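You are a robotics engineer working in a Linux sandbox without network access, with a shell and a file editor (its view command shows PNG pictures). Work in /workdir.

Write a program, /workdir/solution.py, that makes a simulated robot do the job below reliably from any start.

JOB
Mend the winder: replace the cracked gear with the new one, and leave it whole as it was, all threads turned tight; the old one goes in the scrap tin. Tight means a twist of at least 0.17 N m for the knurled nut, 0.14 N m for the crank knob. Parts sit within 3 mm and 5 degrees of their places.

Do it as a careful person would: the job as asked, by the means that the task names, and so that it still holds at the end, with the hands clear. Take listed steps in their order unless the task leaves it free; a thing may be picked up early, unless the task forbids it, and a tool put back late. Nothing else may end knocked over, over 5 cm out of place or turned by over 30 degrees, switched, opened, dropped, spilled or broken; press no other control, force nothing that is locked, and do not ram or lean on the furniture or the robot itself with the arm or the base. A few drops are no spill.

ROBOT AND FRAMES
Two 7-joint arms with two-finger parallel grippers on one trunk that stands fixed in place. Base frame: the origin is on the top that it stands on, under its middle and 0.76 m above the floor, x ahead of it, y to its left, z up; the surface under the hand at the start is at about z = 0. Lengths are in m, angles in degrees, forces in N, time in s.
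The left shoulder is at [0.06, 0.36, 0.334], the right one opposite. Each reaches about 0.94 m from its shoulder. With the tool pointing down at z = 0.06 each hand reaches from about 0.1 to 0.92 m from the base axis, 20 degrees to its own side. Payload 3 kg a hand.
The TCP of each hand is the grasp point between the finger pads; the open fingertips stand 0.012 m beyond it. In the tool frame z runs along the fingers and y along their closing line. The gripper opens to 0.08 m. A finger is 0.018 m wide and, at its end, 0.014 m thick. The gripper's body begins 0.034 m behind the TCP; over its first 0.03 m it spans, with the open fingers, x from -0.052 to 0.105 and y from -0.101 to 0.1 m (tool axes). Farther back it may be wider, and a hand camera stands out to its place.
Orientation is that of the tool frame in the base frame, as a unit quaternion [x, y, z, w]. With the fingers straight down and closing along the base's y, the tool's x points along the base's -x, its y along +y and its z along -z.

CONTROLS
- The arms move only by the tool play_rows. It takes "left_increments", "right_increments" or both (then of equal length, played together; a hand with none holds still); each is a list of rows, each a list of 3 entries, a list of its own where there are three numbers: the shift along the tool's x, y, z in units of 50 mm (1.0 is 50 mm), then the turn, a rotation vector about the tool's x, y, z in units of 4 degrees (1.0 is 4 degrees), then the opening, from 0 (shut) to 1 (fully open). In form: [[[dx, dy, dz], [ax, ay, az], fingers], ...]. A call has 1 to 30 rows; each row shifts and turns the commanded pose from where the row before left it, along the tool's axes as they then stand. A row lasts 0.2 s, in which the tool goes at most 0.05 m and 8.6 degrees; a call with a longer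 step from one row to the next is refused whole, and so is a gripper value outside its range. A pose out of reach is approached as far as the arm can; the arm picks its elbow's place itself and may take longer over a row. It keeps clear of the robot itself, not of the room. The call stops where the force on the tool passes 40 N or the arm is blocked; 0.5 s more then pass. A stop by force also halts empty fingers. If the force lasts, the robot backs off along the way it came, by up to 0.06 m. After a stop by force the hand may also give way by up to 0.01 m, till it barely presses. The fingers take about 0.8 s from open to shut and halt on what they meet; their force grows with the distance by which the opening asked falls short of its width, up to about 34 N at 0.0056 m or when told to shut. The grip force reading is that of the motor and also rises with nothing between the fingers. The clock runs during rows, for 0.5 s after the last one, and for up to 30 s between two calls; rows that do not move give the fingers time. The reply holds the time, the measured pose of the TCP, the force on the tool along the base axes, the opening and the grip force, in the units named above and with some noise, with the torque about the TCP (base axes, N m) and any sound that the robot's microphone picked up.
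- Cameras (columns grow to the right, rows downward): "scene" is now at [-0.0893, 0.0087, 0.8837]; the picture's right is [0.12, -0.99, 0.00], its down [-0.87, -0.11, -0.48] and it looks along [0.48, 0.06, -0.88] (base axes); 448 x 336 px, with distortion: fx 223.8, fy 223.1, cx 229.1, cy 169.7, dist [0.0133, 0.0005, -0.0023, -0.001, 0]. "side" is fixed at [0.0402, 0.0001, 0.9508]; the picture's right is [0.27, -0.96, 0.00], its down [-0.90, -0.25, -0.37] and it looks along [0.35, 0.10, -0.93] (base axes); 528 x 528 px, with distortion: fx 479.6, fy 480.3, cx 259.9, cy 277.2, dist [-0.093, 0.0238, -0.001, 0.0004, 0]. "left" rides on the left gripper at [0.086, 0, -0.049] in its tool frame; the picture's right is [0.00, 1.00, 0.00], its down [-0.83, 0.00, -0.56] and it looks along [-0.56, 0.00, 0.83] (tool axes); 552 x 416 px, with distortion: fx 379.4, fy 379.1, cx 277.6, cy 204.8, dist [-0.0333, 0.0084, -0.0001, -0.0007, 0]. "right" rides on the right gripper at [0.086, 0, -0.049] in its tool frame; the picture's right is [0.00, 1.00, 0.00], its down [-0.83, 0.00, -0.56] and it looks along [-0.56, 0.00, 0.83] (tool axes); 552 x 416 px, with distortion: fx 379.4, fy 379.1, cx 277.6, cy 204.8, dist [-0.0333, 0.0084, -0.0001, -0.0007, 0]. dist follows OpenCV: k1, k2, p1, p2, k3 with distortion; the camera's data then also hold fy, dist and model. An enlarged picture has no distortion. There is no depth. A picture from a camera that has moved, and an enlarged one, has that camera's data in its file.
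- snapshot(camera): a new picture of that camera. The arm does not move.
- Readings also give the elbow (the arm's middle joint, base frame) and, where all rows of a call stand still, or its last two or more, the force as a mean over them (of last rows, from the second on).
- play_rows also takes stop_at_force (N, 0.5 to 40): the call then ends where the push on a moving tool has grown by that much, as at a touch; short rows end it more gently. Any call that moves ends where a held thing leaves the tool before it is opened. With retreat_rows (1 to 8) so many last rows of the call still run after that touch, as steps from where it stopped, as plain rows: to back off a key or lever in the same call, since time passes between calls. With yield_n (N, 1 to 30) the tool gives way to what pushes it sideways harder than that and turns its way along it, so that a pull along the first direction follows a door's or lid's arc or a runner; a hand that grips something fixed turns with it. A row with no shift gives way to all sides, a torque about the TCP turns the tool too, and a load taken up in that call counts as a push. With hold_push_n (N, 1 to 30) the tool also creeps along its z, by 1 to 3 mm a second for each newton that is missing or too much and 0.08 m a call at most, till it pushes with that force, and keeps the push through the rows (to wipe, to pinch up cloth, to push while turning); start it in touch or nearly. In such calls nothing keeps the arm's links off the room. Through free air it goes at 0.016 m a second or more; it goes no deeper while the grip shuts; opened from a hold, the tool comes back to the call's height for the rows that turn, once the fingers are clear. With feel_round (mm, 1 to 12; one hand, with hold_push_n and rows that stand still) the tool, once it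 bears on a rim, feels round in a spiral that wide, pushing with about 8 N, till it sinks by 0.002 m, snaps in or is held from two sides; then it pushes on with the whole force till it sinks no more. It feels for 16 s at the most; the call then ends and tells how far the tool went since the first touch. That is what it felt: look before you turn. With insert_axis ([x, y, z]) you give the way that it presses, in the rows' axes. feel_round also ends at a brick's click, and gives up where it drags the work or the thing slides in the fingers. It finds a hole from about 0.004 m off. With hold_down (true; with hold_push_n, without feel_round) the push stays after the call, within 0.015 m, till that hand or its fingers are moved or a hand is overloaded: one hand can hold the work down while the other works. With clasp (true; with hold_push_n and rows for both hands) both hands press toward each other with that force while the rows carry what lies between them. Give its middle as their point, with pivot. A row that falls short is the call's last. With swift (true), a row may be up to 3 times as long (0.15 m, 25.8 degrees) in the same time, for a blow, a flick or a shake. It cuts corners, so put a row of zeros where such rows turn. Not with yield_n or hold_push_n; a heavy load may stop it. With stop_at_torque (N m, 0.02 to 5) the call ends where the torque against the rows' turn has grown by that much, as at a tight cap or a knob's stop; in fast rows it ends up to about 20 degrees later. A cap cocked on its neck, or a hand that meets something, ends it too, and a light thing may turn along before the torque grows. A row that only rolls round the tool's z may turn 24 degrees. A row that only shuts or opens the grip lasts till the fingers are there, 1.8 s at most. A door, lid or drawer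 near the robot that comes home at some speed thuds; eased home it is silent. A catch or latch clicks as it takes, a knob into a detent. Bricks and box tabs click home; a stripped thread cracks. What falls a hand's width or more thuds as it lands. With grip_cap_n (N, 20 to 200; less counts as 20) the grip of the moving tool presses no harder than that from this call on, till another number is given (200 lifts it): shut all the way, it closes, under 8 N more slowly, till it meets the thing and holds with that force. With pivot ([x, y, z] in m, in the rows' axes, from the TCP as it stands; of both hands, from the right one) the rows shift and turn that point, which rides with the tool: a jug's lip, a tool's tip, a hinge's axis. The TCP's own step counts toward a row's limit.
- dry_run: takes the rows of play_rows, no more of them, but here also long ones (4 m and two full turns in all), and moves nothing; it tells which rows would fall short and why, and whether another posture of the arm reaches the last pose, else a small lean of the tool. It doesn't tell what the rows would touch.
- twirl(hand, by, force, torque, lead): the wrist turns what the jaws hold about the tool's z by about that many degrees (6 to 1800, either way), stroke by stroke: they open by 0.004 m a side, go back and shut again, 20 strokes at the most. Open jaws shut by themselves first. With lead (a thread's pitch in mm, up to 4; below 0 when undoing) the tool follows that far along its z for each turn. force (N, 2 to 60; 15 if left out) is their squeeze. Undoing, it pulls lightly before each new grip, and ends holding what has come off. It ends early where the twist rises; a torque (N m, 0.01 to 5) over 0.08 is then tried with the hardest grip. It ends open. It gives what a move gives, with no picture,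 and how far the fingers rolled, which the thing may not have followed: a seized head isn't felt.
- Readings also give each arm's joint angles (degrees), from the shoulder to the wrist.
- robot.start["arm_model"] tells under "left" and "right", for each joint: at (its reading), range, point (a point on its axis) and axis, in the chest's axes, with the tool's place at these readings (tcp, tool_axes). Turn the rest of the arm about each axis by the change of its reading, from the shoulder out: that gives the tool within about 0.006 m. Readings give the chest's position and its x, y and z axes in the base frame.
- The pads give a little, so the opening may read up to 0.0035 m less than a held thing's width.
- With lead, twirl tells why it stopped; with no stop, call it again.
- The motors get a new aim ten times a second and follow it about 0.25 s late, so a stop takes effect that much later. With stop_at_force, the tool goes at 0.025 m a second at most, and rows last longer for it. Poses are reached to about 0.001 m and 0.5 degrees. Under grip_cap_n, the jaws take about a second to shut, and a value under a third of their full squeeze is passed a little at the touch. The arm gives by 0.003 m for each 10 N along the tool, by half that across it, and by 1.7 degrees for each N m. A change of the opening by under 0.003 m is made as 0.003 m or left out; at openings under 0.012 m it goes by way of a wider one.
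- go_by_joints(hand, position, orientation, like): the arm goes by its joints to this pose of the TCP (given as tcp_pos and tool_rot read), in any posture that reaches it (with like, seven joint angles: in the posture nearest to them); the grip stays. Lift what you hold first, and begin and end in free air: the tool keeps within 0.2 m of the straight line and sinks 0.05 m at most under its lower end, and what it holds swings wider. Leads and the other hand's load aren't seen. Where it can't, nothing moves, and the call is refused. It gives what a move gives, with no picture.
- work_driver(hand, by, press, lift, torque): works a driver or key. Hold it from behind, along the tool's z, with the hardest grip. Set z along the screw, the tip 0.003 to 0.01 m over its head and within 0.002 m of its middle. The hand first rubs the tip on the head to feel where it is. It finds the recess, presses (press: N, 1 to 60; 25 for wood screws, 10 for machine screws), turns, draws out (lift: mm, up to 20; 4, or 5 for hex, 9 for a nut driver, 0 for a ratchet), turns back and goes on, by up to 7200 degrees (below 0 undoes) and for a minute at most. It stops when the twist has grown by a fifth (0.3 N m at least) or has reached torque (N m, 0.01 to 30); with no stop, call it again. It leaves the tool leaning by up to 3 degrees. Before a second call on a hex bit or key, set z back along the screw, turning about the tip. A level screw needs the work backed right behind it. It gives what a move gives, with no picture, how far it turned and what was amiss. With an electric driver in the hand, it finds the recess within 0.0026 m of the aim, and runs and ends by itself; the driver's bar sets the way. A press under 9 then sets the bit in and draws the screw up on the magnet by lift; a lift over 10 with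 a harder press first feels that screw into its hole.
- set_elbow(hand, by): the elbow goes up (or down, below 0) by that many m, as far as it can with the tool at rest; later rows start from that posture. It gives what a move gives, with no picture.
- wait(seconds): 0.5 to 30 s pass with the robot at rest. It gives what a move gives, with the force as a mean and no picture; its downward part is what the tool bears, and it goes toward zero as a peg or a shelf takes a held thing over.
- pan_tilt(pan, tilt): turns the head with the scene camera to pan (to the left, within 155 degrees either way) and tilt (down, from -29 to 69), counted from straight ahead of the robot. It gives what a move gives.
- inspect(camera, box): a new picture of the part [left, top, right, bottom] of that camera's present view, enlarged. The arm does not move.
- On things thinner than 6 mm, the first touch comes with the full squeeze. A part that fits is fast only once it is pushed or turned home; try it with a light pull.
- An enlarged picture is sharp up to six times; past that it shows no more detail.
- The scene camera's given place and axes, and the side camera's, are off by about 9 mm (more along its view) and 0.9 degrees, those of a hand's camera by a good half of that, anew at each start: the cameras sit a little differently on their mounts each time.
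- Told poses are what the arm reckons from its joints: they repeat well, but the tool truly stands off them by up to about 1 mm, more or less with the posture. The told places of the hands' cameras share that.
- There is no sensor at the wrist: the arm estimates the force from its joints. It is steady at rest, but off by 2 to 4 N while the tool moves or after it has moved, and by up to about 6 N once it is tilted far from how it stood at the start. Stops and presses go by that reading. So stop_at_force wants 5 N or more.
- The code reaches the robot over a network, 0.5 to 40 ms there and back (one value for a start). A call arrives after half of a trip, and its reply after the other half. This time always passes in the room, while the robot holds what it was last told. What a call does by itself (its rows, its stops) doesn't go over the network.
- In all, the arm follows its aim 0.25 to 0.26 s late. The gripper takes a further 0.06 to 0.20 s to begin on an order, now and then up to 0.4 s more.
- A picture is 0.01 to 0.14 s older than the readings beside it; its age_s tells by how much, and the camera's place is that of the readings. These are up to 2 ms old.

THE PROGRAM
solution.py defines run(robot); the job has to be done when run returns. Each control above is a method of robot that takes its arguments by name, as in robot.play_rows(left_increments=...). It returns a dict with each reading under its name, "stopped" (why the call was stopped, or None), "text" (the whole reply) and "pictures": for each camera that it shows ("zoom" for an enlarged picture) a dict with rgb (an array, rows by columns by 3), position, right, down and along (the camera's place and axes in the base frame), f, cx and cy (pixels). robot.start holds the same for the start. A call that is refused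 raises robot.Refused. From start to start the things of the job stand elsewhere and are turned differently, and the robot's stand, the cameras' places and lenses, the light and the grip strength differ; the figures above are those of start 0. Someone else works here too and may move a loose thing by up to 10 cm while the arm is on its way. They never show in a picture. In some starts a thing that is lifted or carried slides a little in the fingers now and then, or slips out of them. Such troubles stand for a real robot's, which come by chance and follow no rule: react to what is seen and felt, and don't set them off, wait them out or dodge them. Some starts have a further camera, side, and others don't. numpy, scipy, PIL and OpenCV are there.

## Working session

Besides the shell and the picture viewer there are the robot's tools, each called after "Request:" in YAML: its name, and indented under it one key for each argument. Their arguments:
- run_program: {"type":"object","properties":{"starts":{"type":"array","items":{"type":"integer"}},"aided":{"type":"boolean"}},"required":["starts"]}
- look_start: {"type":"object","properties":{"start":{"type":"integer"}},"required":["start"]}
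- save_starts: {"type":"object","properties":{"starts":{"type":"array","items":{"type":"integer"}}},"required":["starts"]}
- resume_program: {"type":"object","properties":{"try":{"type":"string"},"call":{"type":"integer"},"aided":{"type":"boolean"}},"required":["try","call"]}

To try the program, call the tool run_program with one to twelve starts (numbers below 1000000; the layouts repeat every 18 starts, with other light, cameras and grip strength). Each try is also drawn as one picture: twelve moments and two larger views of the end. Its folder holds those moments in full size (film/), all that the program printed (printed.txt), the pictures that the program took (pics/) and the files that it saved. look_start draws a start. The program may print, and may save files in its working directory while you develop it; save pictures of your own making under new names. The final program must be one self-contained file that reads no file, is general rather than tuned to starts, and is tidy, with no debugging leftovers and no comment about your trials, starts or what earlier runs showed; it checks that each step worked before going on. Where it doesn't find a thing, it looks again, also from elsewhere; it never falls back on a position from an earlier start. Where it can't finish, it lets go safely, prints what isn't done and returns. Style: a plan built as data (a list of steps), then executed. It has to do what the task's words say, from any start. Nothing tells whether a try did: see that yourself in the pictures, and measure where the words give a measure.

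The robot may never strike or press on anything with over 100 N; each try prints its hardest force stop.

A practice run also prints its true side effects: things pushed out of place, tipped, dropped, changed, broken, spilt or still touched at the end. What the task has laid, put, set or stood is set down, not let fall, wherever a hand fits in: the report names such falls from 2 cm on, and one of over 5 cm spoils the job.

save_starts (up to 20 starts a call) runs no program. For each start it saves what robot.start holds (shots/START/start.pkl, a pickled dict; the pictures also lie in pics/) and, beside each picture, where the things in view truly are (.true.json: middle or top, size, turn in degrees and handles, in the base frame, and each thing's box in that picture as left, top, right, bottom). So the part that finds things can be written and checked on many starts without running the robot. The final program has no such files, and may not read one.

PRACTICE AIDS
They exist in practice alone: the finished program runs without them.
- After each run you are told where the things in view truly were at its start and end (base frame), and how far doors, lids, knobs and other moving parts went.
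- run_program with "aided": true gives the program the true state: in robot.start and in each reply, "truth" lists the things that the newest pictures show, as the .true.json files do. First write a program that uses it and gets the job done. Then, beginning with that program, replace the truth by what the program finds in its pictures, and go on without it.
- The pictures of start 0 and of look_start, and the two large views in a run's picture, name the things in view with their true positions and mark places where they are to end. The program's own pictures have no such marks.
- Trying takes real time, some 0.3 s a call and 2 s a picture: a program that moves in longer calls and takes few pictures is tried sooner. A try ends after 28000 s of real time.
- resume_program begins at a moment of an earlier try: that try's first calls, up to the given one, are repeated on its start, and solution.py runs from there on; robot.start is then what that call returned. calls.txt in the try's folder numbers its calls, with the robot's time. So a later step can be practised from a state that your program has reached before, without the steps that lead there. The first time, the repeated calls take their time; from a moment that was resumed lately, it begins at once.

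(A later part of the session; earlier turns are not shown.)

View /workdir/v/a.png

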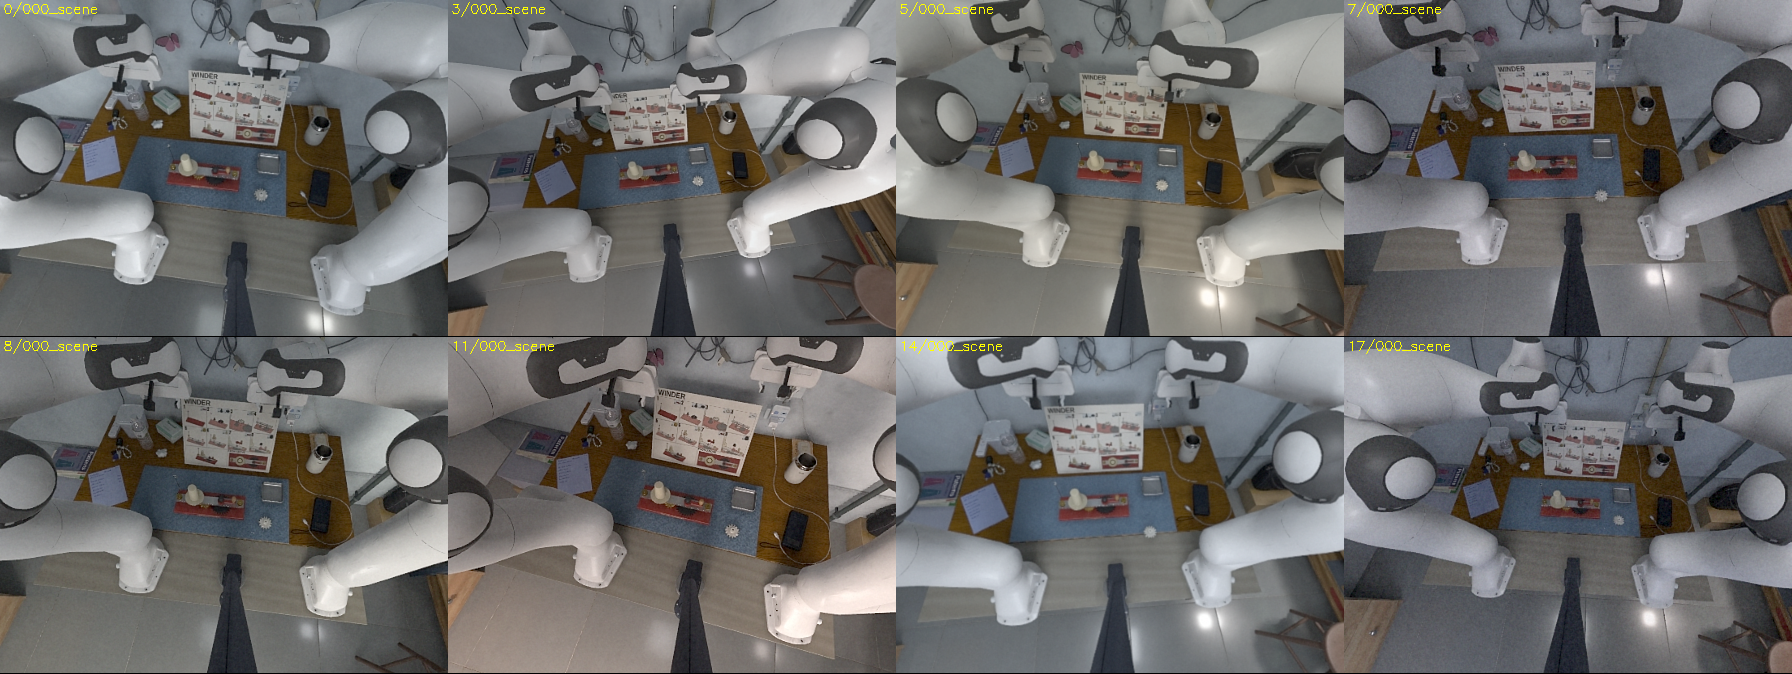

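```bash
cd /workdir; cut -c1-210 runs/010_start0/printed.txt | grep -v TRUE | head -60; echo; cut -c1-200 runs/009_start0/printed.txt | grep -v TRUE| head -20; echo; cut -c1-200 runs/008_start0/printed.txt | grep -v TRUE| head -50
```

```text
gear rt52 t 370.9 [0.3548, 0.2011, 0.0494] y90.0 t0.0 e [-0.2  0.6 -0.1] F [0.9, 0.6, 1.1] M [-0.09, 0.1, 0.14] op 0.0319 0.1 
shut rt54 t 372.0 [0.3548, 0.2012, 0.0495] y90.0 t-0.0 e [-0.1  0.3  0.1] F [1.0, 0.5, 1.4] M [-0.09, 0.07, 0.14] op 0.02 34.7 
lift rt60 t 374.6 [0.3553, 0.2004, 0.069] y89.9 t-0.0 e [ 0.4 -0.5 -0.4] F [0.0, 0.1, 1.5] M [-0.03, -0.02, 0.03] op 0.02 33.9 
set rt70 t 381.9 [0.4442, -0.0985, 0.0382] y90.0 t-0.0 e [-0.4  0.5  6.8] F [-0.5, 1.2, 0.4] M [-0.23, -0.1, -0.01] op 0.02 34.0 STOP
gear rt85 t 399.9 [0.2954, -0.0702, 0.0333] y89.9 t-0.1 e [ 0.4 -0.2 -0.2] F [-1.2, -0.8, 1.2] M [0.0, -0.17, 0.05] op 0.0319 0.0 
shut rt87 t 400.8 [0.2954, -0.0702, 0.0333] y89.9 t-0.1 e [ 0.2 -0.1 -0.1] F [-1.3, -0.7, 1.5] M [0.0, -0.18, 0.03] op 0.02 33.7 
over rt94 t 405.8 [0.3548, 0.2009, 0.0705] y89.9 t-0.1 e [-0.2  0.4  0.5] F [-0.6, -0.4, 1.9] M [0.22, 0.0, 0.2] op 0.02 34.3 
in rt103 t 409.1 [0.355, 0.201, 0.0492] y89.9 t-0.1 e [0.1 0.3 3.9] F [-0.9, 1.6, 2.9] M [-0.25, -0.06, 0.25] op 0.02 34.3 STOP
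plate rt117 t 420.2 [0.2513, 0.1797, 0.0208] y90.0 t-0.2 e [ 0.3  0.2 -0.7] F [-0.3, -0.3, 3.3] M [-0.19, -0.07, 0.01] op 0.0357 34.2 
over rt123 t 424.2 [0.3555, 0.1797, 0.0874] y90.0 t-0.2 e [ 0.5  0.2 -0.6] F [-2.1, -0.1, -0.4] M [0.0, -0.23, 0.07] op 0.0357 33.9 
plate in rt130 t 428.1 [0.3549, 0.1799, 0.0589] y90.0 t-0.1 e [-0.4  0.3  5.3] F [-0.2, -0.9, 1.3] M [0.16, 0.07, 0.04] op 0.0357 33.9 STOP
nut rt139 t 435.3 [0.4439, -0.0096, 0.0218] y-0.2 t0.0 e [-0.1  0.4 -0.2] F [0.1, -0.2, 2.5] M [-0.03, -0.06, 0.13] op 0.0235 34.0 
over rt153 t 444.7 [0.3548, 0.0476, 0.0886] y239.6 t0.1 e [-0.2  0.1  0.6] F [0.1, 1.3, 1.8] M [-0.25, 0.07, 0.22] op 0.0235 33.7 
nut on rt158 t 446.5 [0.3549, 0.048, 0.0786] y239.6 t0.1 e [0.  0.4 6.2] F [-0.4, 0.4, 1.0] M [-0.1, -0.02, 0.05] op 0.0235 34.4 STOP
on 0 rt171 t 449.2 [0.3547, 0.0478, 0.0779] y0.5 t-0.3 e [-0.3  0.3  1. ] F [-1.8, 0.8, 5.1] M [-0.23, 0.01, 0.05] op 0.0238 21.7 
on 1 rt187 t 455.5 [0.3555, 0.0478, 0.0771] y-0.6 t-0.1 e [0.5 0.3 0.8] F [-0.9, 3.1, 4.5] M [-0.27, -0.03, 0.02] op 0.0238 20.3 
pull rt190 t 456.4 [0.3554, 0.0478, 0.0772] y-0.7 t-0.1 e [ 0.4  0.3 -3.1] F [4.0, 7.3, -6.8] M [-0.23, -0.06, 0.04] op 0.0238 19.8 
on 2 rt207 t 462.9 [0.3551, 0.0479, 0.0759] y-0.6 t-0.3 e [0.1 0.4 0.3] F [-0.8, 1.7, 4.4] M [-0.05, -0.03, 0.04] op 0.0238 20.2 
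on 3 rt224 t 469.1 [0.3557, 0.0477, 0.0754] y-0.3 t-0.2 e [0.7 0.2 0.5] F [0.6, 1.8, 4.2] M [-0.16, -0.21, 0.06] op 0.0238 19.8 
on 4 rt241 t 475.3 [0.355, 0.0478, 0.0748] y-0.7 t-0.3 e [0.  0.3 0.6] F [-2.6, 0.8, 7.0] M [-0.02, -0.2, 0.02] op 0.0238 19.3 
on 5 rt257 t 481.5 [0.3552, 0.0478, 0.0743] y-0.5 t-0.2 e [0.2 0.3 0.7] F [-1.7, 0.6, 5.7] M [-0.11, 0.02, -0.06] op 0.0238 19.3 
on 6 rt275 t 487.7 [0.3553, 0.0477, 0.0732] y-0.3 t-0.2 e [0.3 0.2 0.3] F [-1.1, 2.4, 2.8] M [-0.19, -0.03, 0.02] op 0.0238 19.4 
on 7 rt292 t 494.1 [0.3553, 0.0478, 0.0731] y-0.3 t0.0 e [0.3 0.3 0.9] F [-2.5, 0.8, 5.0] M [-0.09, -0.15, 0.2] op 0.0238 20.2 
tight 0 rt304 t 499.1 [0.3549, 0.0476, 0.0731] y-140.2 t0.2 e [-0.1  0.1  0.3] F [0.0, 1.6, 1.0] M [-0.2, -0.02, -0.02] op 0.0238 19.8 STOP
   TXT ['stopped in row 5 (right hand): the torque grew by the amount asked; the commanded pose is now the measured one']
held rt308 t 500.2 [0.3549, 0.0476, 0.0731] y-140.2 t0.2 e [0. 0. 0.] F [0.4, 1.2, 0.9] M [-0.18, 0.0, -0.05] op 0.0238 19.7 
released rt310 t 501.6 [0.3549, 0.0476, 0.0731] y-140.2 t0.2 e [0. 0. 0.] F [0.4, 1.1, 1.0] M [-0.15, 0.02, -0.05] op 0.0339 0.0 
SHORT rt312 t 503.5 [0.3554, 0.0469, 0.0732] y311.3 t0.0 e [ 0.5 -0.7  0.1] F [-1.3, 0.8, 1.7] M [-0.27, -0.14, -0.01] op 0.0339 0.0 
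time: 503.5
left_tcp_pos: [0.4001, 0.5799, 0.1605]
left_tool_rot: [0.673, 0.676, -0.213, 0.213]
left_contact_force: [0.1, 1.3, -1.3]
left_moment: [-0.01, -0.1, -0.06]
left_opening: 0.08
left_grip_force: 0.0
left_joint angles: [12.8, 11.2, -55.8, 137.5, 36.3, 68.3, -157.9]
left_elbow: [0.18, 0.403, 0.635]
right_tcp_pos: [0.3554, 0.0469, 0.0732]
right_tool_rot: [0.412, 0.911, 0.001, 0.0]
right_contact_force: [-1.3, 0.8, 1.7]
right_moment: [-0.27, -0.14, -0.01]
right_opening: 0.0339
right_grip_force: 0.0
right_joint angles: [-22.6, 68.6, 75.1, 129.5, -82.0, 65.3, -208.9]
right_elbow: [0.369, -0.4021, 0.4299]
right hand out of reach, approached as far as the arm can: row 5 (row 5: joint 7 at its end (1 is at the shoulder); short by 0.0 m and 5.0 degrees)
right joints allow a turn about the tool's z of: [360.0, 0.0]
chest position: [-0.0, 0.0002, 0.334]
chest axes: [[1.0, 0.0, 0.0], [0.0, 1.0, 0.0], [0.0, 0.0, 1.0]]
head pan, tilt: [7.0, 61.4]
Traceback (most recent call last):
  File "solution.py", line 166, in run
    A.to(yaw=150).hold(1).play(); A.to(yaw=120,turn=4).hold(3).play(); A.show('free')
    ~~~~~~~~~~~~~~~~~~~~~~~~~~^^
  File "solution.py", line 60, in play
    if np.linalg.norm(s.err)>0.006 or off>2: s.show('SHORT'); print(s.last['text']); raise Short()

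set rt397 t 330.2 [0.2652, -0.0049, 0.0223] y0.1 t-12.0 e [0.2 0.2 5.7] F [-0.7, 1.4, 0.6] M [-0.17, -0.03, 0.03] op 0.0238 33.8 STOP
plate rt408 t 344.0 [0.3547, 0.1794, 0.0593] y90.0 t-0.2 e [-0.3 -0.1 -0.2] F [0.1, -1.5, 1.8] M [0.0, 0.01, 0.05] op 0.0516 0.0 
shut rt411 t 345.1 [0.355, 0.1794, 0.0593] y89.8 t0.1 e [ 0.2 -0.  -0.1] F [-1.0, -0.4, 0.3] M [-0.26, -0.13, -0.03] op 0.0357 34.2 
lift rt417 t 347.2 [0.3551, 0.179, 0.0731] y90.0 t-0.2 e [ 0.3 -0.4 -1.3] F [-1.0, 0.3, -1.4] M [-0.06, -0.18, -0.02] op 0.0357 34.2 
lift rt420 t 348.9 [0.355, 0.1788, 0.1044] y90.0 t-0.2 e [ 0.  -0.4  0.8] F [-0.7, 0.5, -0.8] M [-0.07, -0.02, -0.05] op 0.0357 34.1 
set rt427 t 353.4 [0.25, 0.1803, 0.0215] y90.0 t0.1 e [0.1 0.5 5.8] F [-1.8, -0.5, -2.0] M [-0.03, -0.19, 0.06] op 0.0357 33.7 STOP
SHORT rt432 t 358.3 [0.1858, 0.1797, 0.2358] y40.7 t-0.4 e [ 53.4   0.2 -29.2] F [-0.1, -0.2, 2.2] M [-0.01, 0.0, 0.08] op 0.0519 0.0 
time: 358.3
left_tcp_pos: [0.3999, 0.58, 0.1606]
left_tool_rot: [0.673, 0.676, -0.213, 0.213]
left_contact_force: [-0.7, 2.5, 0.4]
left_moment: [-0.1, -0.29, 0.0]
left_opening: 0.08
left_grip_force: 0.1
left_joint angles: [13.2, 11.4, -56.3, 137.5, 36.4, 68.4, -158.0]
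left_elbow: [0.1799, 0.4022, 0.6349]
right_tcp_pos: [0.1858, 0.1797, 0.2358]
right_tool_rot: [-0.348, 0.938, 0.001, 0.003]
right_contact_force: [-0.1, -0.2, 2.2]
right_moment: [-0.01, 0.0, 0.08]

crank rt216 t 128.3 [0.3548, 0.1295, 0.073] y90.2 t0.0 e [-0.2 -0.5  0.5] F [0.5, -0.6, 2.4] M [-0.04, 0.13, 0.06] op 0.0447 0.0 
shut rt221 t 129.9 [0.3549, 0.1295, 0.073] y90.2 t0.0 e [ 0.  -0.2  0.2] F [0.7, -0.6, 2.3] M [-0.01, 0.12, 0.06] op 0.0302 33.9 
lift rt225 t 132.2 [0.3544, 0.1298, 0.0981] y90.0 t-0.0 e [-0.5  0.1  0.3] F [0.4, 1.3, 0.3] M [-0.17, -0.02, 0.04] op 0.0302 33.9 
set rt235 t 139.4 [0.4904, 0.0756, 0.0241] y-0.2 t0.2 e [-0.   0.8  6. ] F [-1.3, -0.8, 1.6] M [0.02, -0.17, 0.12] op 0.0302 34.5 STOP
open rt243 t 147.4 [0.3592, 0.0488, 0.0701] y-0.2 t0.0 e [0.2 0.8 0.1] F [-0.6, 2.1, 3.0] M [-0.25, 0.05, -0.01] op 0.036 0.1 
shut 0.004 rt248 t 148.7 [0.3593, 0.0477, 0.07] y-0.2 t0.1 e [ 0.2 -0.8 -0.1] F [0.1, 0.0, 3.5] M [-0.56, 0.12, -0.07] op 0.0241 33.9 
open rt250 t 150.2 [0.3572, 0.0482, 0.0696] y-0.2 t0.1 e [ 0.2  0.2 -0.4] F [-1.3, 0.1, 1.9] M [-0.08, -0.08, 0.05] op 0.036 0.0 
shut 0.002 rt255 t 151.5 [0.3572, 0.0481, 0.0696] y-0.2 t0.1 e [ 0.1 -0.  -0.2] F [-1.3, -1.2, 1.8] M [0.11, -0.12, 0.12] op 0.0241 34.0 
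open rt257 t 153.0 [0.3551, 0.0477, 0.0698] y-0.2 t0.1 e [ 0.1 -0.3 -0.2] F [-0.6, 1.1, 1.6] M [-0.23, 0.07, 0.01] op 0.036 0.2 
shut 0 rt261 t 154.3 [0.3551, 0.0478, 0.0698] y-0.2 t0.1 e [ 0.  -0.  -0.1] F [-0.3, 1.6, 1.9] M [-0.39, 0.08, -0.02] op 0.0241 34.2 
pull 240 rise 0.8 rt277 t 158.7 [0.3543, 0.0473, 0.0706] y240.4 t0.1 e [-0.7 -0.7 -3.1] F [-3.9, 2.3, -9.4] M [-0.26, 0.0, -0.06] op 0.0241 33.6 
back rt281 t 161.8 [0.3551, 0.0481, 0.0707] y-0.5 t0.2 e [0.1 0.1 0. ] F [-0.5, -0.3, 1.9] M [-0.04, -0.06, 0.2] op 0.0342 0.1 
back rt294 t 167.1 [0.3549, 0.0473, 0.0717] y-0.5 t-0.2 e [-0.1 -0.7  0.4] F [0.5, 1.8, 1.3] M [-0.15, -0.06, 0.01] op 0.0342 0.0 
pull 1680 rise 0.8 rt358 t 191.9 [0.3541, 0.0473, 0.074] y240.5 t-0.1 e [-0.9 -0.7 -3.7] F [-2.9, 0.0, -7.1] M [-0.02, 0.09, 0.15] op 0.0235 33.7 
pull 1920 rise 0.6 rt377 t 198.3 [0.3539, 0.0466, 0.0746] y240.3 t0.0 e [-1.1 -1.4 -3.7] F [-2.3, -1.7, -6.1] M [-0.07, 0.03, 0.06] op 0.0235 34.3 
pull 2160 rise 0.7 rt399 t 204.9 [0.3543, 0.0472, 0.0757] y240.4 t-0.1 e [-0.7 -0.8 -3.3] F [-4.2, 0.4, -7.2] M [-0.01, -0.14, 0.04] op 0.0235 33.8 
pull 2400 rise 3.5 rt422 t 211.7 [0.3544, 0.0475, 0.0797] y240.1 t-0.1 e [-0.6 -0.5  0. ] F [-3.8, -1.0, -0.7] M [-0.11, -0.23, 0.02] op 0.0235 33.9 
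nut off at 2400
 rt431 t 215.7 [0.3553, 0.0474, 0.1403] y0.3 t-0.1 e [ 0.3 -0.6  0.3] F [-2.2, 0.4, 0.6] M [-0.21, -0.3, -0.03] op 0.0235 34.1 
set rt440 t 220.3 [0.4451, -0.0097, 0.0223] y-0.1 t-0.1 e [0.2 0.2 6.2] F [-0.9, 1.6, 1.4] M [-0.26, -0.12, 0.18] op 0.0235 34.1 STOP
left nut rt454 t 235.7 [0.354, 0.3115, 0.0709] y14.2 t-11.9 e [ 0.5 -0.5 -0.1] F [-1.0, 1.4, 1.2] M [-0.38, -0.22, 0.11] op 0.0357 0.0 
sweep rt457 t 239.1 [0.3547, 0.3112, 0.0708] y69.9 t-12.0 e [0.2 0.6 0.2] F [-0.6, 0.6, 0.2] M [-0.16, -0.19, -0.03] op 0.0357 0.1 
sweep rt463 t 242.4 [0.3541, 0.3123, 0.0699] y-40.2 t-11.9 e [ 0.2 -0.6 -0.7] F [-0.8, 0.9, 0.2] M [-0.21, -0.07, -0.08] op 0.0357 0.0 
pull 110 rise 1.5 rt475 t 244.9 [0.354, 0.3104, 0.0714] y69.8 t-11.8 e [-0.5 -0.2 -2.5] F [-2.2, -2.1, -5.8] M [-0.09, -0.16, -0.06] op 0.0238 33.7 
back rt479 t 247.0 [0.3537, 0.3134, 0.0722] y-40.7 t-12.0 e [-0.2  0.5  1.3] F [0.7, 1.2, 1.8] M [-0.17, 0.13, 0.13] op 0.0336 0.0 
back rt491 t 250.4 [0.3535, 0.3128, 0.0712] y-40.2 t-12.1 e [-0.4 -0.1 -0. ] F [-0.9, 0.1, 0.4] M [-0.02, -0.19, 0.17] op 0.0342 0.1 
pull 1760 rise -0.2 rt615 t 296.8 [0.3541, 0.3109, 0.075] y69.9 t-12.0 e [-0.4  0.3 -3.4] F [-1.6, 3.8, -4.8] M [-0.02, -0.14, 0.05] op 0.0235 34.1 
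pull 1870 rise 0.2 rt626 t 301.6 [0.3541, 0.3107, 0.0752] y70.3 t-12.0 e [-0.4  0.1 -3.5] F [0.7, 4.2, -2.0] M [0.0, -0.02, 0.08] op 0.0238 33.5 
pull 1980 rise 1.5 rt637 t 306.2 [0.354, 0.3106, 0.0766] y69.8 t-11.8 e [-0.5 -0.  -2.4] F [-2.1, 2.0, -4.1] M [-0.09, -0.02, 0.01] op 0.0241 34.1 
pull 2090 rise 0.3 rt650 t 310.7 [0.354, 0.3105, 0.0768] y69.9 t-11.7 e [-0.5 -0.1 -2.5] F [-4.5, -2.2, -0.5] M [-0.23, -0.12, 0.1] op 0.0235 33.9 
pull 2200 rise 0.0 rt661 t 315.3 [0.3544, 0.3112, 0.0764] y70.0 t-12.4 e [-0.1  0.6 -3.2] F [0.8, 2.1, -4.5] M [-0.07, -0.1, 0.06] op 0.0238 34.0 
pull 2310 rise 3.7 rt673 t 319.9 [0.3538, 0.3112, 0.0802] y69.9 t-12.2 e [-0.7  0.6  0.3] F [-2.3, 0.2, 0.4] M [-0.1, -0.09, 0.0] op 0.0241 34.2 
 rt677 t 322.8 [0.354, 0.3107, 0.1392] y14.4 t-12.2 e [-0.5  0.1 -0.7] F [0.5, -0.6, 0.6] M [-0.01, 0.05, -0.02] op 0.0241 34.0 
```

```bash
cd /workdir; cat dev/e6.py | head -60; cut -c1-200 runs/007_start0/printed.txt | grep -v TRUE| head -50; tail -5 runs/010_start0/calls.txt | cut -c1-200
```

```text
def unscrew(A,c,z,y0,y1,tilt=0,safe=1400,turn=24,op=0.034):
    tot=0; span=y1-y0
    kw={'swift':True} if tilt else {}
    while tot<5000:
        A.hold(1,grip=0)
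        z+=span/360*0.001
        A.to([c[0],c[1],z],y1,turn=turn); tot+=span
        if tot>safe or tot==span:
            z0=A.p[2]
            A.by(0.003).hold(1).play(free=False,**kw); A.show('pull %d rise %.1f'%(tot,1000*(A.p[2]-z0))); extra(A.last)
            if A.p[2]-z0>span/360*0.001+0.0017: return tot
            A.by(-0.003)
        A.hold(1,grip=op).to([c[0],c[1],z],y0,turn=turn).play(**kw)
        if tot<=2*span: A.show('back')
def park(A,P,zc,yaw=0,op=0.045,zt=0.13):
    A.to([A.cp[0],A.cp[1],zt]).to([P[0],P[1],zt],yaw).to([P[0],P[1],zc+0.008]).play()
    A.by(-0.014,step=0.002).play(stop_at_force=5); A.show('set')
    A.hold(1,grip=op).to([P[0],P[1],zt]).play()
def run(robot):
    L=Arm(robot,'left'); A=Arm(robot,'right')
    W=tpos(robot.start,'bridge plate')*[1,1,0]
    w=lambda u,v,z: W+[u,v,z]
    L.to([0.40,0.58,0.40],0,step=0.04).play()
    A.to([A.cp[0],A.cp[1],0.36],0,0).to(w(0.0,-0.12,0.30),step=0.04).play(); A.show()
    for k,(p,y,t) in enumerate([(w(0,-.12,.28),0,0),(w(-.04,-.03,.28),0,0),(w(-.03,-.17,.18),0,0),(w(0.02,-.12,.26),0,25),(w(0,-.12,.28),45,0),(w(0,-.12,.28),90,0),(w(0,-.12,.28),135,0),(w(0,-.12,.28),180,0),(w(0,-.12,.26),90,25),(w(0,-.2,.20),90,-10)]):
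        A.to(p,y,t,step=0.04).hold(1).play(); rep=keep('cal%d'%k,A,robot.snapshot(camera='right'))
        if k==0: truth(rep,'board','base')
    A.to(w(-0.06,-0.2,0.2),0,0).play(); A.show('cal')
    view(A,'new0',w(-.06,-.25,.02),0.04,0); view(A,'tin0',w(.09,-.275,.02),0.08,0)
    view(A,'nutR0',w(0,-.132,.06),0.025,0,h=0.12); view(A,'crank0',w(0,-.075,.075),0.05,0,h=0.12)
    view(A,'cone0',w(0,.064,.1),0.07,0,h=0.10); view(A,'rod0',w(0.03,.14,.1),0.07,0,h=0.10)
    A.to(w(0,.064,.2),grip=0.06).to(w(0,.064,.135)).hold(1,grip=0).play(free=False); A.show('cone')
    A.by(0.02,step=0.005).by(0.035).play(); keep('conehand',A,robot.snapshot(camera='right'))
    park(A,w(0.135,0.03,0),0.086,0,0.06,0.19)
    view(A,'stub0',w(0,.064,.06),0.025,0,h=0.12)
    A.to(w(0,-.05,.15),0,grip=0.036).to(w(0,-.05,.0845)).hold(1).play(); A.show('knob')
    print('knob off at',unscrew(A,w(0,-.05,0),0.0845,0,240,safe=1600))
    A.by(0.01,step=0.005).to(w(0,-.05,.14)).to(yaw=0).play(); truth(keep('knobhand',A,zoom_at(A,A.p,0.025)),'knob'); A.show()
    park(A,w(0.135,-0.17,0),0.0225)
    truth(view(A,'knobpark',w(.135,-.17,.02),0.025),'knob')
    view(A,'crank1',w(0,-.05,.07),0.03,0)
    A.to(w(0,-.05,.15),90,grip=0.045).to(w(0,-.05,.085)).to(w(0,-.05,.0725),step=0.004).play(stop_at_force=8); A.show('crank')
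    A.hold(1,grip=0).play(free=False); A.show('shut')
    A.by(0.025,step=0.003).play(stop_at_force=12); A.show('lift')
    A.to(w(0,-.05,.14)).to(yaw=0).play(); truth(keep('crankhand',A,robot.snapshot(camera='right')),'crank')
    park(A,w(0.135,-0.105,0),0.0245)
    truth(view(A,'crankpark',w(.11,-.105,.025),0.05),'crank')
    truth(view(A,'stud0',w(0,-.05,.065),0.025),'large')
    A.to(w(0,-.132,.15),0,grip=0.036).to(w(0,-.132,.08)).play()
    for dx in (0.004,0.002,0):
        A.to(w(dx,-.132,.075)).to(w(dx,-.132,.070)).hold(1).play(); A.show('open'); A.hold(3,grip=0).play(free=False); A.show('shut %g'%dx); A.hold(1,grip=0.036)
    A.play()
    print('nut off at',unscrew(A,w(0,-.132,0),0.070,0,240,safe=1600))
    A.by(0.01,step=0.005).to(w(0,-.132,.14)).to(yaw=0).play(); truth(keep('nuthand',A,zoom_at(A,A.p,0.025)),'nut'); A.show()
    park(A,w(0.09,-0.19,0),0.022)
    truth(view(A,'nutpark',w(.09,-.19,.015),0.025),'nut')
    truth(view(A,'stud1',w(0,-.132,.06),0.025),'base')
 rt3 t 4.8 [0.3537, 0.0597, 0.2998] y0.0 t-0.2 e [-1.3 -0.3 -0.2] F [-1.1, -0.4, 2.0] M [-0.03, -0.27, 0.15] op 0.08 0.1 
cal rt18 t 24.2 [0.2953, -0.0202, 0.2001] y-0.1 t0.1 e [ 0.3 -0.2  0.1] F [-0.1, -0.3, 1.0] M [0.06, -0.07, 0.11] op 0.08 0.1 
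cone rt32 t 38.4 [0.3553, 0.2436, 0.1349] y0.2 t0.1 e [ 0.3 -0.4 -0.1] F [-1.6, 1.4, 1.0] M [-0.23, -0.24, -0.01] op 0.0354 34.0 
set rt41 t 44.8 [0.4901, 0.2104, 0.0862] y0.1 t0.0 e [0.3 0.5 5.7] F [-0.5, -0.3, 2.2] M [-0.03, -0.04, 0.09] op 0.0354 33.6 STOP
knob rt47 t 51.3 [0.3554, 0.1302, 0.0843] y0.1 t0.0 e [ 0.4  0.2 -0.2] F [-0.3, 0.1, -0.1] M [-0.17, 0.04, 0.11] op 0.0365 0.1 
pull 240 rise 0.8 rt60 t 54.6 [0.3545, 0.1295, 0.0851] y240.4 t-0.1 e [-0.5 -0.5 -3.1] F [-2.2, 4.2, -8.9] M [-0.17, -0.04, 0.08] op 0.0241 33.9 
back rt64 t 57.7 [0.3551, 0.1301, 0.0862] y-0.5 t0.1 e [0.1 0.1 1. ] F [-2.4, 1.1, 1.0] M [-0.31, -0.37, 0.02] op 0.0342 0.1 
back rt78 t 63.0 [0.3552, 0.13, 0.086] y-0.5 t0.0 e [0.2 0.  0.2] F [0.5, 0.3, 2.8] M [-0.12, -0.04, 0.07] op 0.0342 0.0 
pull 1680 rise 0.0 rt141 t 87.8 [0.355, 0.1302, 0.0885] y240.3 t0.1 e [ 0.   0.2 -3.7] F [0.4, 6.4, -4.3] M [-0.01, -0.05, 0.01] op 0.0235 33.8 
pull 1920 rise -0.2 rt158 t 94.2 [0.3548, 0.13, 0.0891] y240.3 t0.2 e [-0.2  0.  -3.7] F [0.3, 5.9, -5.0] M [-0.21, -0.05, 0.04] op 0.0235 33.5 
pull 2160 rise 0.4 rt176 t 100.7 [0.3546, 0.1297, 0.0907] y240.3 t-0.1 e [-0.4 -0.3 -2.8] F [-1.1, 0.4, -3.1] M [-0.05, -0.25, 0.12] op 0.0235 34.1 
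pull 2400 rise 3.1 rt195 t 107.5 [0.3548, 0.13, 0.0936] y239.8 t0.1 e [-0.2  0.  -0.6] F [-1.2, 0.5, 2.2] M [-0.05, -0.22, -0.11] op 0.0235 33.7 
knob off at 2400
 rt202 t 111.5 [0.3547, 0.1294, 0.1398] y-0.0 t-0.1 e [-0.3 -0.6 -0.2] F [-1.6, 0.3, 1.9] M [-0.09, -0.15, -0.03] op 0.0235 34.2 
set rt210 t 116.7 [0.4903, 0.0099, 0.0219] y0.1 t-0.1 e [ 0.2 -0.2  5.9] F [-1.6, -1.2, 1.6] M [0.14, -0.11, 0.14] op 0.0235 34.0 STOP
Traceback (most recent call last):
  File "solution.py", line 125, in run
    A.to(w(0,-.05,.15),90,grip=0.045).to(w(0,-.05,.085)).to(w(0,-.05,.0725),step=0.004).play(stop_at_force=8); A.show('crank')
    ~~~~~~~~~~~~~~~~~~~~~~~~~~~~~~~~~~~~~~~~~~~~~~~~~~~~~~~~~~~~~~~~~~~~~~~~~~~~~~~~~~~~~~~~^^^^^^^^^^^^^^^^^
  File "solution.py", line 51, in play
    s.last=s.r.play_rows(**{s.h+'_increments':rows[i:i+30]}, **kw)
           ~~~~~~~~~~~~~^^^^^^^^^^^^^^^^^^^^^^^^^^^^^^^^^^^^^^^^^^
Refused: row 1 steps farther than a row can; nothing moved
239 499.1 s play_rows
240 500.2 s play_rows
241 501.6 s play_rows
242 501.6 s inspect
243 503.5 s play_rows
```

Request:
save_starts:
  starts: [18,19,20,21,22,23,24,25,26,27,28,29,30,31,32,33,34,35]

```text
shots/18: start.pkl, pics/000_scene.true.json, pics/000_right.true.json, pics/000_left.true.json, pics/000_side.true.json
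shots/19: start.pkl, pics/000_scene.true.json, pics/000_right.true.json, pics/000_left.true.json, pics/000_side.true.json
shots/20: start.pkl, pics/000_scene.true.json, pics/000_right.true.json, pics/000_left.true.json, pics/000_side.true.json
shots/21: start.pkl, pics/000_scene.true.json, pics/000_right.true.json, pics/000_left.true.json, pics/000_side.true.json
shots/22: start.pkl, pics/000_scene.true.json, pics/000_right.true.json, pics/000_left.true.json, pics/000_side.true.json
shots/23: start.pkl, pics/000_scene.true.json, pics/000_right.true.json, pics/000_left.true.json, pics/000_side.true.json
shots/24: start.pkl, pics/000_scene.true.json, pics/000_right.true.json, pics/000_left.true.json, pics/000_side.true.json
shots/25: start.pkl, pics/000_scene.true.json, pics/000_right.true.json, pics/000_left.true.json, pics/000_side.true.json
shots/26: start.pkl, pics/000_scene.true.json, pics/000_right.true.json, pics/000_left.true.json, pics/000_side.true.json
shots/27: start.pkl, pics/000_scene.true.json, pics/000_right.true.json, pics/000_left.true.json, pics/000_side.true.json
shots/28: start.pkl, pics/000_scene.true.json, pics/000_right.true.json, pics/000_left.true.json, pics/000_side.true.json
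shots/29: start.pkl, pics/000_scene.true.json, pics/000_right.true.json, pics/000_left.true.json, pics/000_side.true.json
shots/30: start.pkl, pics/000_scene.true.json, pics/000_right.true.json, pics/000_left.true.json, pics/000_side.true.json
shots/31: start.pkl, pics/000_scene.true.json, pics/000_right.true.json, pics/000_left.true.json, pics/000_side.true.json
shots/32: start.pkl, pics/000_scene.true.json, pics/000_right.true.json, pics/000_left.true.json, pics/000_side.true.json
shots/33: start.pkl, pics/000_scene.true.json, pics/000_right.true.json, pics/000_left.true.json, pics/000_side.true.json
shots/34: start.pkl, pics/000_scene.true.json, pics/000_right.true.json, pics/000_left.true.json, pics/000_side.true.json
shots/35: start.pkl, pics/000_scene.true.json, pics/000_right.true.json, pics/000_left.true.json, pics/000_side.true.json
```

```bash
cd /workdir; grep -E "tight|slip|released|undo" runs/012_start5/printed.txt | grep -v TRUE | cut -c1-110 | sed -n '8,14p;36,60p;78,104p'
```

```text
undo t35 y115.8 cmd116.0 M [ 0.09 -0.24 -0.08] op 0.0235 36.9 [0.3551 0.0807 0.0849] [-6.2  0.5 -0.9]  []
undo100 t37 y216.2 cmd216.0 M [-0.01 -0.14  0.1 ] op 0.0235 37.2 [0.3549 0.0802 0.0851] [-4.7  1.   0.3]  []
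released t38 y216.2 cmd216.0 M [-0.04 -0.22  0.17] op 0.0335 0.1 [0.3561 0.0802 0.085 ] [-1.7  1.7 -0.5]  []
tight t43 y201.3 cmd201.0 M [-0.05 -0.11  0.04] op 0.0244 17.4 [0.356  0.0806 0.0848] [-0.9  0.5  0.1]  []
tight t44 y195.9 cmd196.0 M [-0.16 -0.08  0.1 ] op 0.0244 16.9 [0.356  0.0805 0.0848] [-0.2  1.5 -0.9]  []
tight t46 y191.1 cmd191.0 M [-0.12 -0.16  0.05] op 0.0244 17.0 [0.356  0.0805 0.0848] [-1.1  1.1  0.4]  []
tight t47 y186.1 cmd186.0 M [-0.05 -0.1   0.04] op 0.0244 17.0 [0.356  0.0805 0.0848] [-1.  -0.5 -1.2]  []
tight t77 y76.5 cmd76.0 M [-0.11 -0.23  0.23] op 0.0238 18.3 [0.3557 0.0807 0.0845] [-1.3  1.  -2.6]  []
tight t78 y71.6 cmd71.0 M [-0.12 -0.1   0.29] op 0.0239 18.5 [0.3557 0.0806 0.0845] [-1.2  0.8 -2.1]  []
tight t80 y66.5 cmd66.0 M [-0.15 -0.04  0.41] op 0.0242 19.6 [0.3557 0.0807 0.0845] [-0.9  0.8 -2.7]  []
tight t81 y61.4 cmd61.0 M [ 0.02 -0.04  0.35] op 0.0244 20.4 [0.3557 0.0806 0.0845] [-1.2  0.4 -1.8]  []
tight t82 y56.3 cmd56.0 M [-0.02 -0.02  0.24] op 0.0244 20.0 [0.3558 0.0807 0.0844] [-0.1  0.5 -0.7]  []
released t84 y56.3 cmd56.0 M [-0.02  0.    0.16] op 0.0343 0.1 [0.3558 0.0807 0.0844] [-0.4  0.4 -0.5]  []
tight34 t92 y197.4 cmd197.0 M [-0.17 -0.13  0.3 ] op 0.0237 36.9 [0.3557 0.0806 0.0845] [-0.4  1.   0.2]  []
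tight34 t94 y194.5 cmd194.0 M [-0.14 -0.24  0.48] op 0.0237 37.3 [0.3558 0.0806 0.0844] [-1.1  0.7 -1.7]  []
tight34 t95 y191.8 cmd191.0 M [-0.15 -0.29  0.53] op 0.0237 37.3 [0.3557 0.0805 0.0844] [-2.1  0.9 -2.2]  []
tight34 t96 y188.8 cmd188.0 M [-0.24 -0.25  0.49] op 0.0237 36.8 [0.3557 0.0805 0.0844] [-1.6  1.6 -1.5]  []
tight34 t98 y185.8 cmd185.0 M [-0.06 -0.32  0.46] op 0.0239 36.9 [0.3556 0.0805 0.0844] [-2.   0.9 -1. ]  []
tight34 t99 y182.6 cmd182.0 M [ 0.04 -0.21  0.37] op 0.0239 36.8 [0.3557 0.0805 0.0844] [-0.5  0.7 -1.3]  []
tight34 t100 y179.7 cmd179.0 M [-0.03 -0.19  0.39] op 0.0241 37.2 [0.3556 0.0804 0.0843] [-1.7 -0.1 -0.7]  []
tight34 t102 y176.4 cmd176.0 M [-0.13  0.    0.4 ] op 0.0239 37.3 [0.3556 0.0804 0.0843] [-0.5  0.4 -1.3]  []
slip34 t104 y156.6 cmd156.0 M [0.01 0.   0.57] op 0.0239 37.1 [0.3556 0.0803 0.0843] [-0.8 -0.4 -2.4]  []
slip34 t105 y136.2 cmd136.0 M [-0.1  -0.23  0.35] op 0.0237 36.8 [0.3562 0.0795 0.0844] [-1.5 -3.1 -2.1]  []
slip34 t107 y116.4 cmd116.0 M [-0.15 -0.27  0.28] op 0.0239 36.8 [0.3555 0.0798 0.0848] [-1.4  3.4 -1.4]  []
released t109 y116.1 cmd116.0 M [-0.2  -0.28  0.  ] op 0.034 0.1 [0.3559 0.0801 0.0848] [-1.4  3.  -1.9]  []
undo t114 y112.3 cmd113.0 M [-0.06 -0.21 -0.08] op 0.0237 37.0 [0.3555 0.0798 0.0848] [-1.6  0.8 -2.9]  []
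undo t115 y115.7 cmd116.0 M [-0.07 -0.16 -0.07] op 0.0237 37.3 [0.3555 0.0798 0.0848] [-1.   0.2 -2.6]  []
undo t116 y118.8 cmd119.0 M [ 0.05 -0.09 -0.02] op 0.0237 36.6 [0.3556 0.0798 0.0848] [-0.1  0.2 -1.7]  []
undo t118 y121.8 cmd122.0 M [ 0.09 -0.21 -0.01] op 0.0237 36.9 [0.3556 0.0798 0.0849] [-0.8  0.3 -1.7]  []
undo t119 y124.8 cmd125.0 M [ 0.08 -0.24  0.  ] op 0.0237 36.9 [0.3556 0.0799 0.0849] [-0.1 -0.2 -1.6]  []
undo t120 y127.8 cmd128.0 M [ 0.1  -0.24 -0.03] op 0.0237 36.8 [0.3556 0.0799 0.0849] [-0.3 -0.5 -0.9]  []
undo t122 y130.8 cmd131.0 M [ 0.08 -0.19  0.09] op 0.0237 36.7 [0.3557 0.0799 0.0849] [-1.  -0.1 -0.9]  []
tight t162 y25.0 cmd25.0 M [ 0.23 -0.03  0.14] op 0.0238 18.3 [0.3535 0.2611 0.0707] [-0.3  1.5 -0.2]  []
tight t163 y20.3 cmd20.0 M [ 0.   -0.14  0.13] op 0.0238 19.0 [0.3535 0.2612 0.0707] [ 0.3  4.2 -0.7]  []
tight t165 y15.0 cmd15.0 M [ 0.05 -0.14  0.07] op 0.0238 18.1 [0.3534 0.2613 0.0707] [-0.7  4.3 -0.4]  []
tight t166 y10.3 cmd10.0 M [ 0.19 -0.26  0.06] op 0.0238 17.9 [0.3534 0.2613 0.0707] [-1.3  3.1 -1.3]  []
tight t167 y5.1 cmd5.0 M [ 0.04 -0.22  0.19] op 0.0238 19.0 [0.3534 0.2614 0.0707] [-0.2  5.  -2. ]  []
tight t169 y0.0 cmd0.0 M [-0.06 -0.32  0.11] op 0.0238 18.1 [0.3533 0.2615 0.0707] [-2.6  4.4 -2.8]  []
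tight t170 y-4.8 cmd-5.0 M [-0.08 -0.06  0.13] op 0.0238 17.9 [0.3534 0.2618 0.0705] [ 0.5  4.7 -2.3]  []
tight t171 y-10.0 cmd-10.0 M [0.14 0.05 0.14] op 0.0238 18.7 [0.3534 0.2619 0.0704] [ 0.2  3.8 -2.1]  []
tight t173 y-14.8 cmd-15.0 M [ 0.13 -0.06  0.28] op 0.0238 18.5 [0.3534 0.262  0.0704] [ 0.1  0.2 -2.1]  []
tight t174 y-19.6 cmd-20.0 M [ 0.16 -0.26  0.33] op 0.0238 18.6 [0.3535 0.2621 0.0704] [-1.3 -0.2 -2.7]  []
tight t175 y-24.7 cmd-25.0 M [-0.23 -0.13  0.31] op 0.0238 18.2 [0.3533 0.2623 0.0704] [-1.2 -0.3 -1.6]  []
tight t177 y-29.9 cmd-30.0 M [ 0.08 -0.16  0.17] op 0.0239 18.9 [0.3538 0.2622 0.0705] [-1.2  0.2 -3.1]  []
tight t178 y-34.8 cmd-35.0 M [ 0.17 -0.31  0.2 ] op 0.0244 20.4 [0.3546 0.2619 0.0707] [-1.8 -2.  -1.7]  []
released t179 y-34.7 cmd-35.0 M [ 0.11 -0.27  0.07] op 0.0343 0.0 [0.3545 0.2619 0.0707] [-1.6 -0.3 -1.6]  []
tight34 t184 y62.4 cmd62.0 M [ 0.13 -0.07  0.59] op 0.0237 36.5 [0.354  0.2604 0.0708] [ 0.6 -0.2 -2.7]  []
tight34 t186 y59.6 cmd59.0 M [0.08 0.1  0.51] op 0.0237 37.5 [0.354  0.2604 0.0708] [ 1.7  0.9 -1.6]  []
tight34 t187 y56.7 cmd56.0 M [-0.06 -0.04  0.41] op 0.0237 36.8 [0.3539 0.2604 0.0708] [ 0.2 -0.6 -1.3]  []
tight34 t188 y53.4 cmd53.0 M [ 0.08 -0.05  0.53] op 0.0237 36.9 [0.3538 0.2605 0.0708] [-0.7  0.9 -0.6]  []
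tight34 t190 y50.6 cmd50.0 M [-0.1  -0.11  0.42] op 0.0238 37.1 [0.3538 0.2605 0.0708] [-0.4  0.7 -0.2]  []
tight34 t191 y47.5 cmd47.0 M [0.25 0.07 0.21] op 0.0239 37.2 [0.3537 0.2605 0.0708] [-0.7  0.7 -0.7]  []
tight34 t192 y44.6 cmd44.0 M [-0.15 -0.37  0.19] op 0.0239 37.5 [0.3537 0.2605 0.0708] [-2.1  1.9 -0.9]  []
tight34 t194 y41.5 cmd41.0 M [ 0.11 -0.41  0.18] op 0.0239 37.1 [0.3537 0.2605 0.0708] [-2.1  2.  -1.4]  []
slip34 t195 y21.4 cmd21.0 M [ 0.18 -0.38  0.23] op 0.0237 36.7 [0.3536 0.2611 0.0706] [-0.5 -0.6 -0.3]  []
slip34 t197 y1.2 cmd1.0 M [0.23 0.06 0.25] op 0.0237 37.7 [0.3533 0.2615 0.0706] [ 0.7 -0.2 -1.1]  []
slip34 t199 y-18.8 cmd-19.0 M [-0.04 -0.15  0.21] op 0.0239 36.8 [0.3533 0.2618 0.0707] [-2.  -1.8  0.1]  []
released t200 y-18.8 cmd-19.0 M [ 0.11 -0.19  0.14] op 0.034 0.1 [0.3533 0.2618 0.0707] [-1.1 -0.5 -1. ]  []
```

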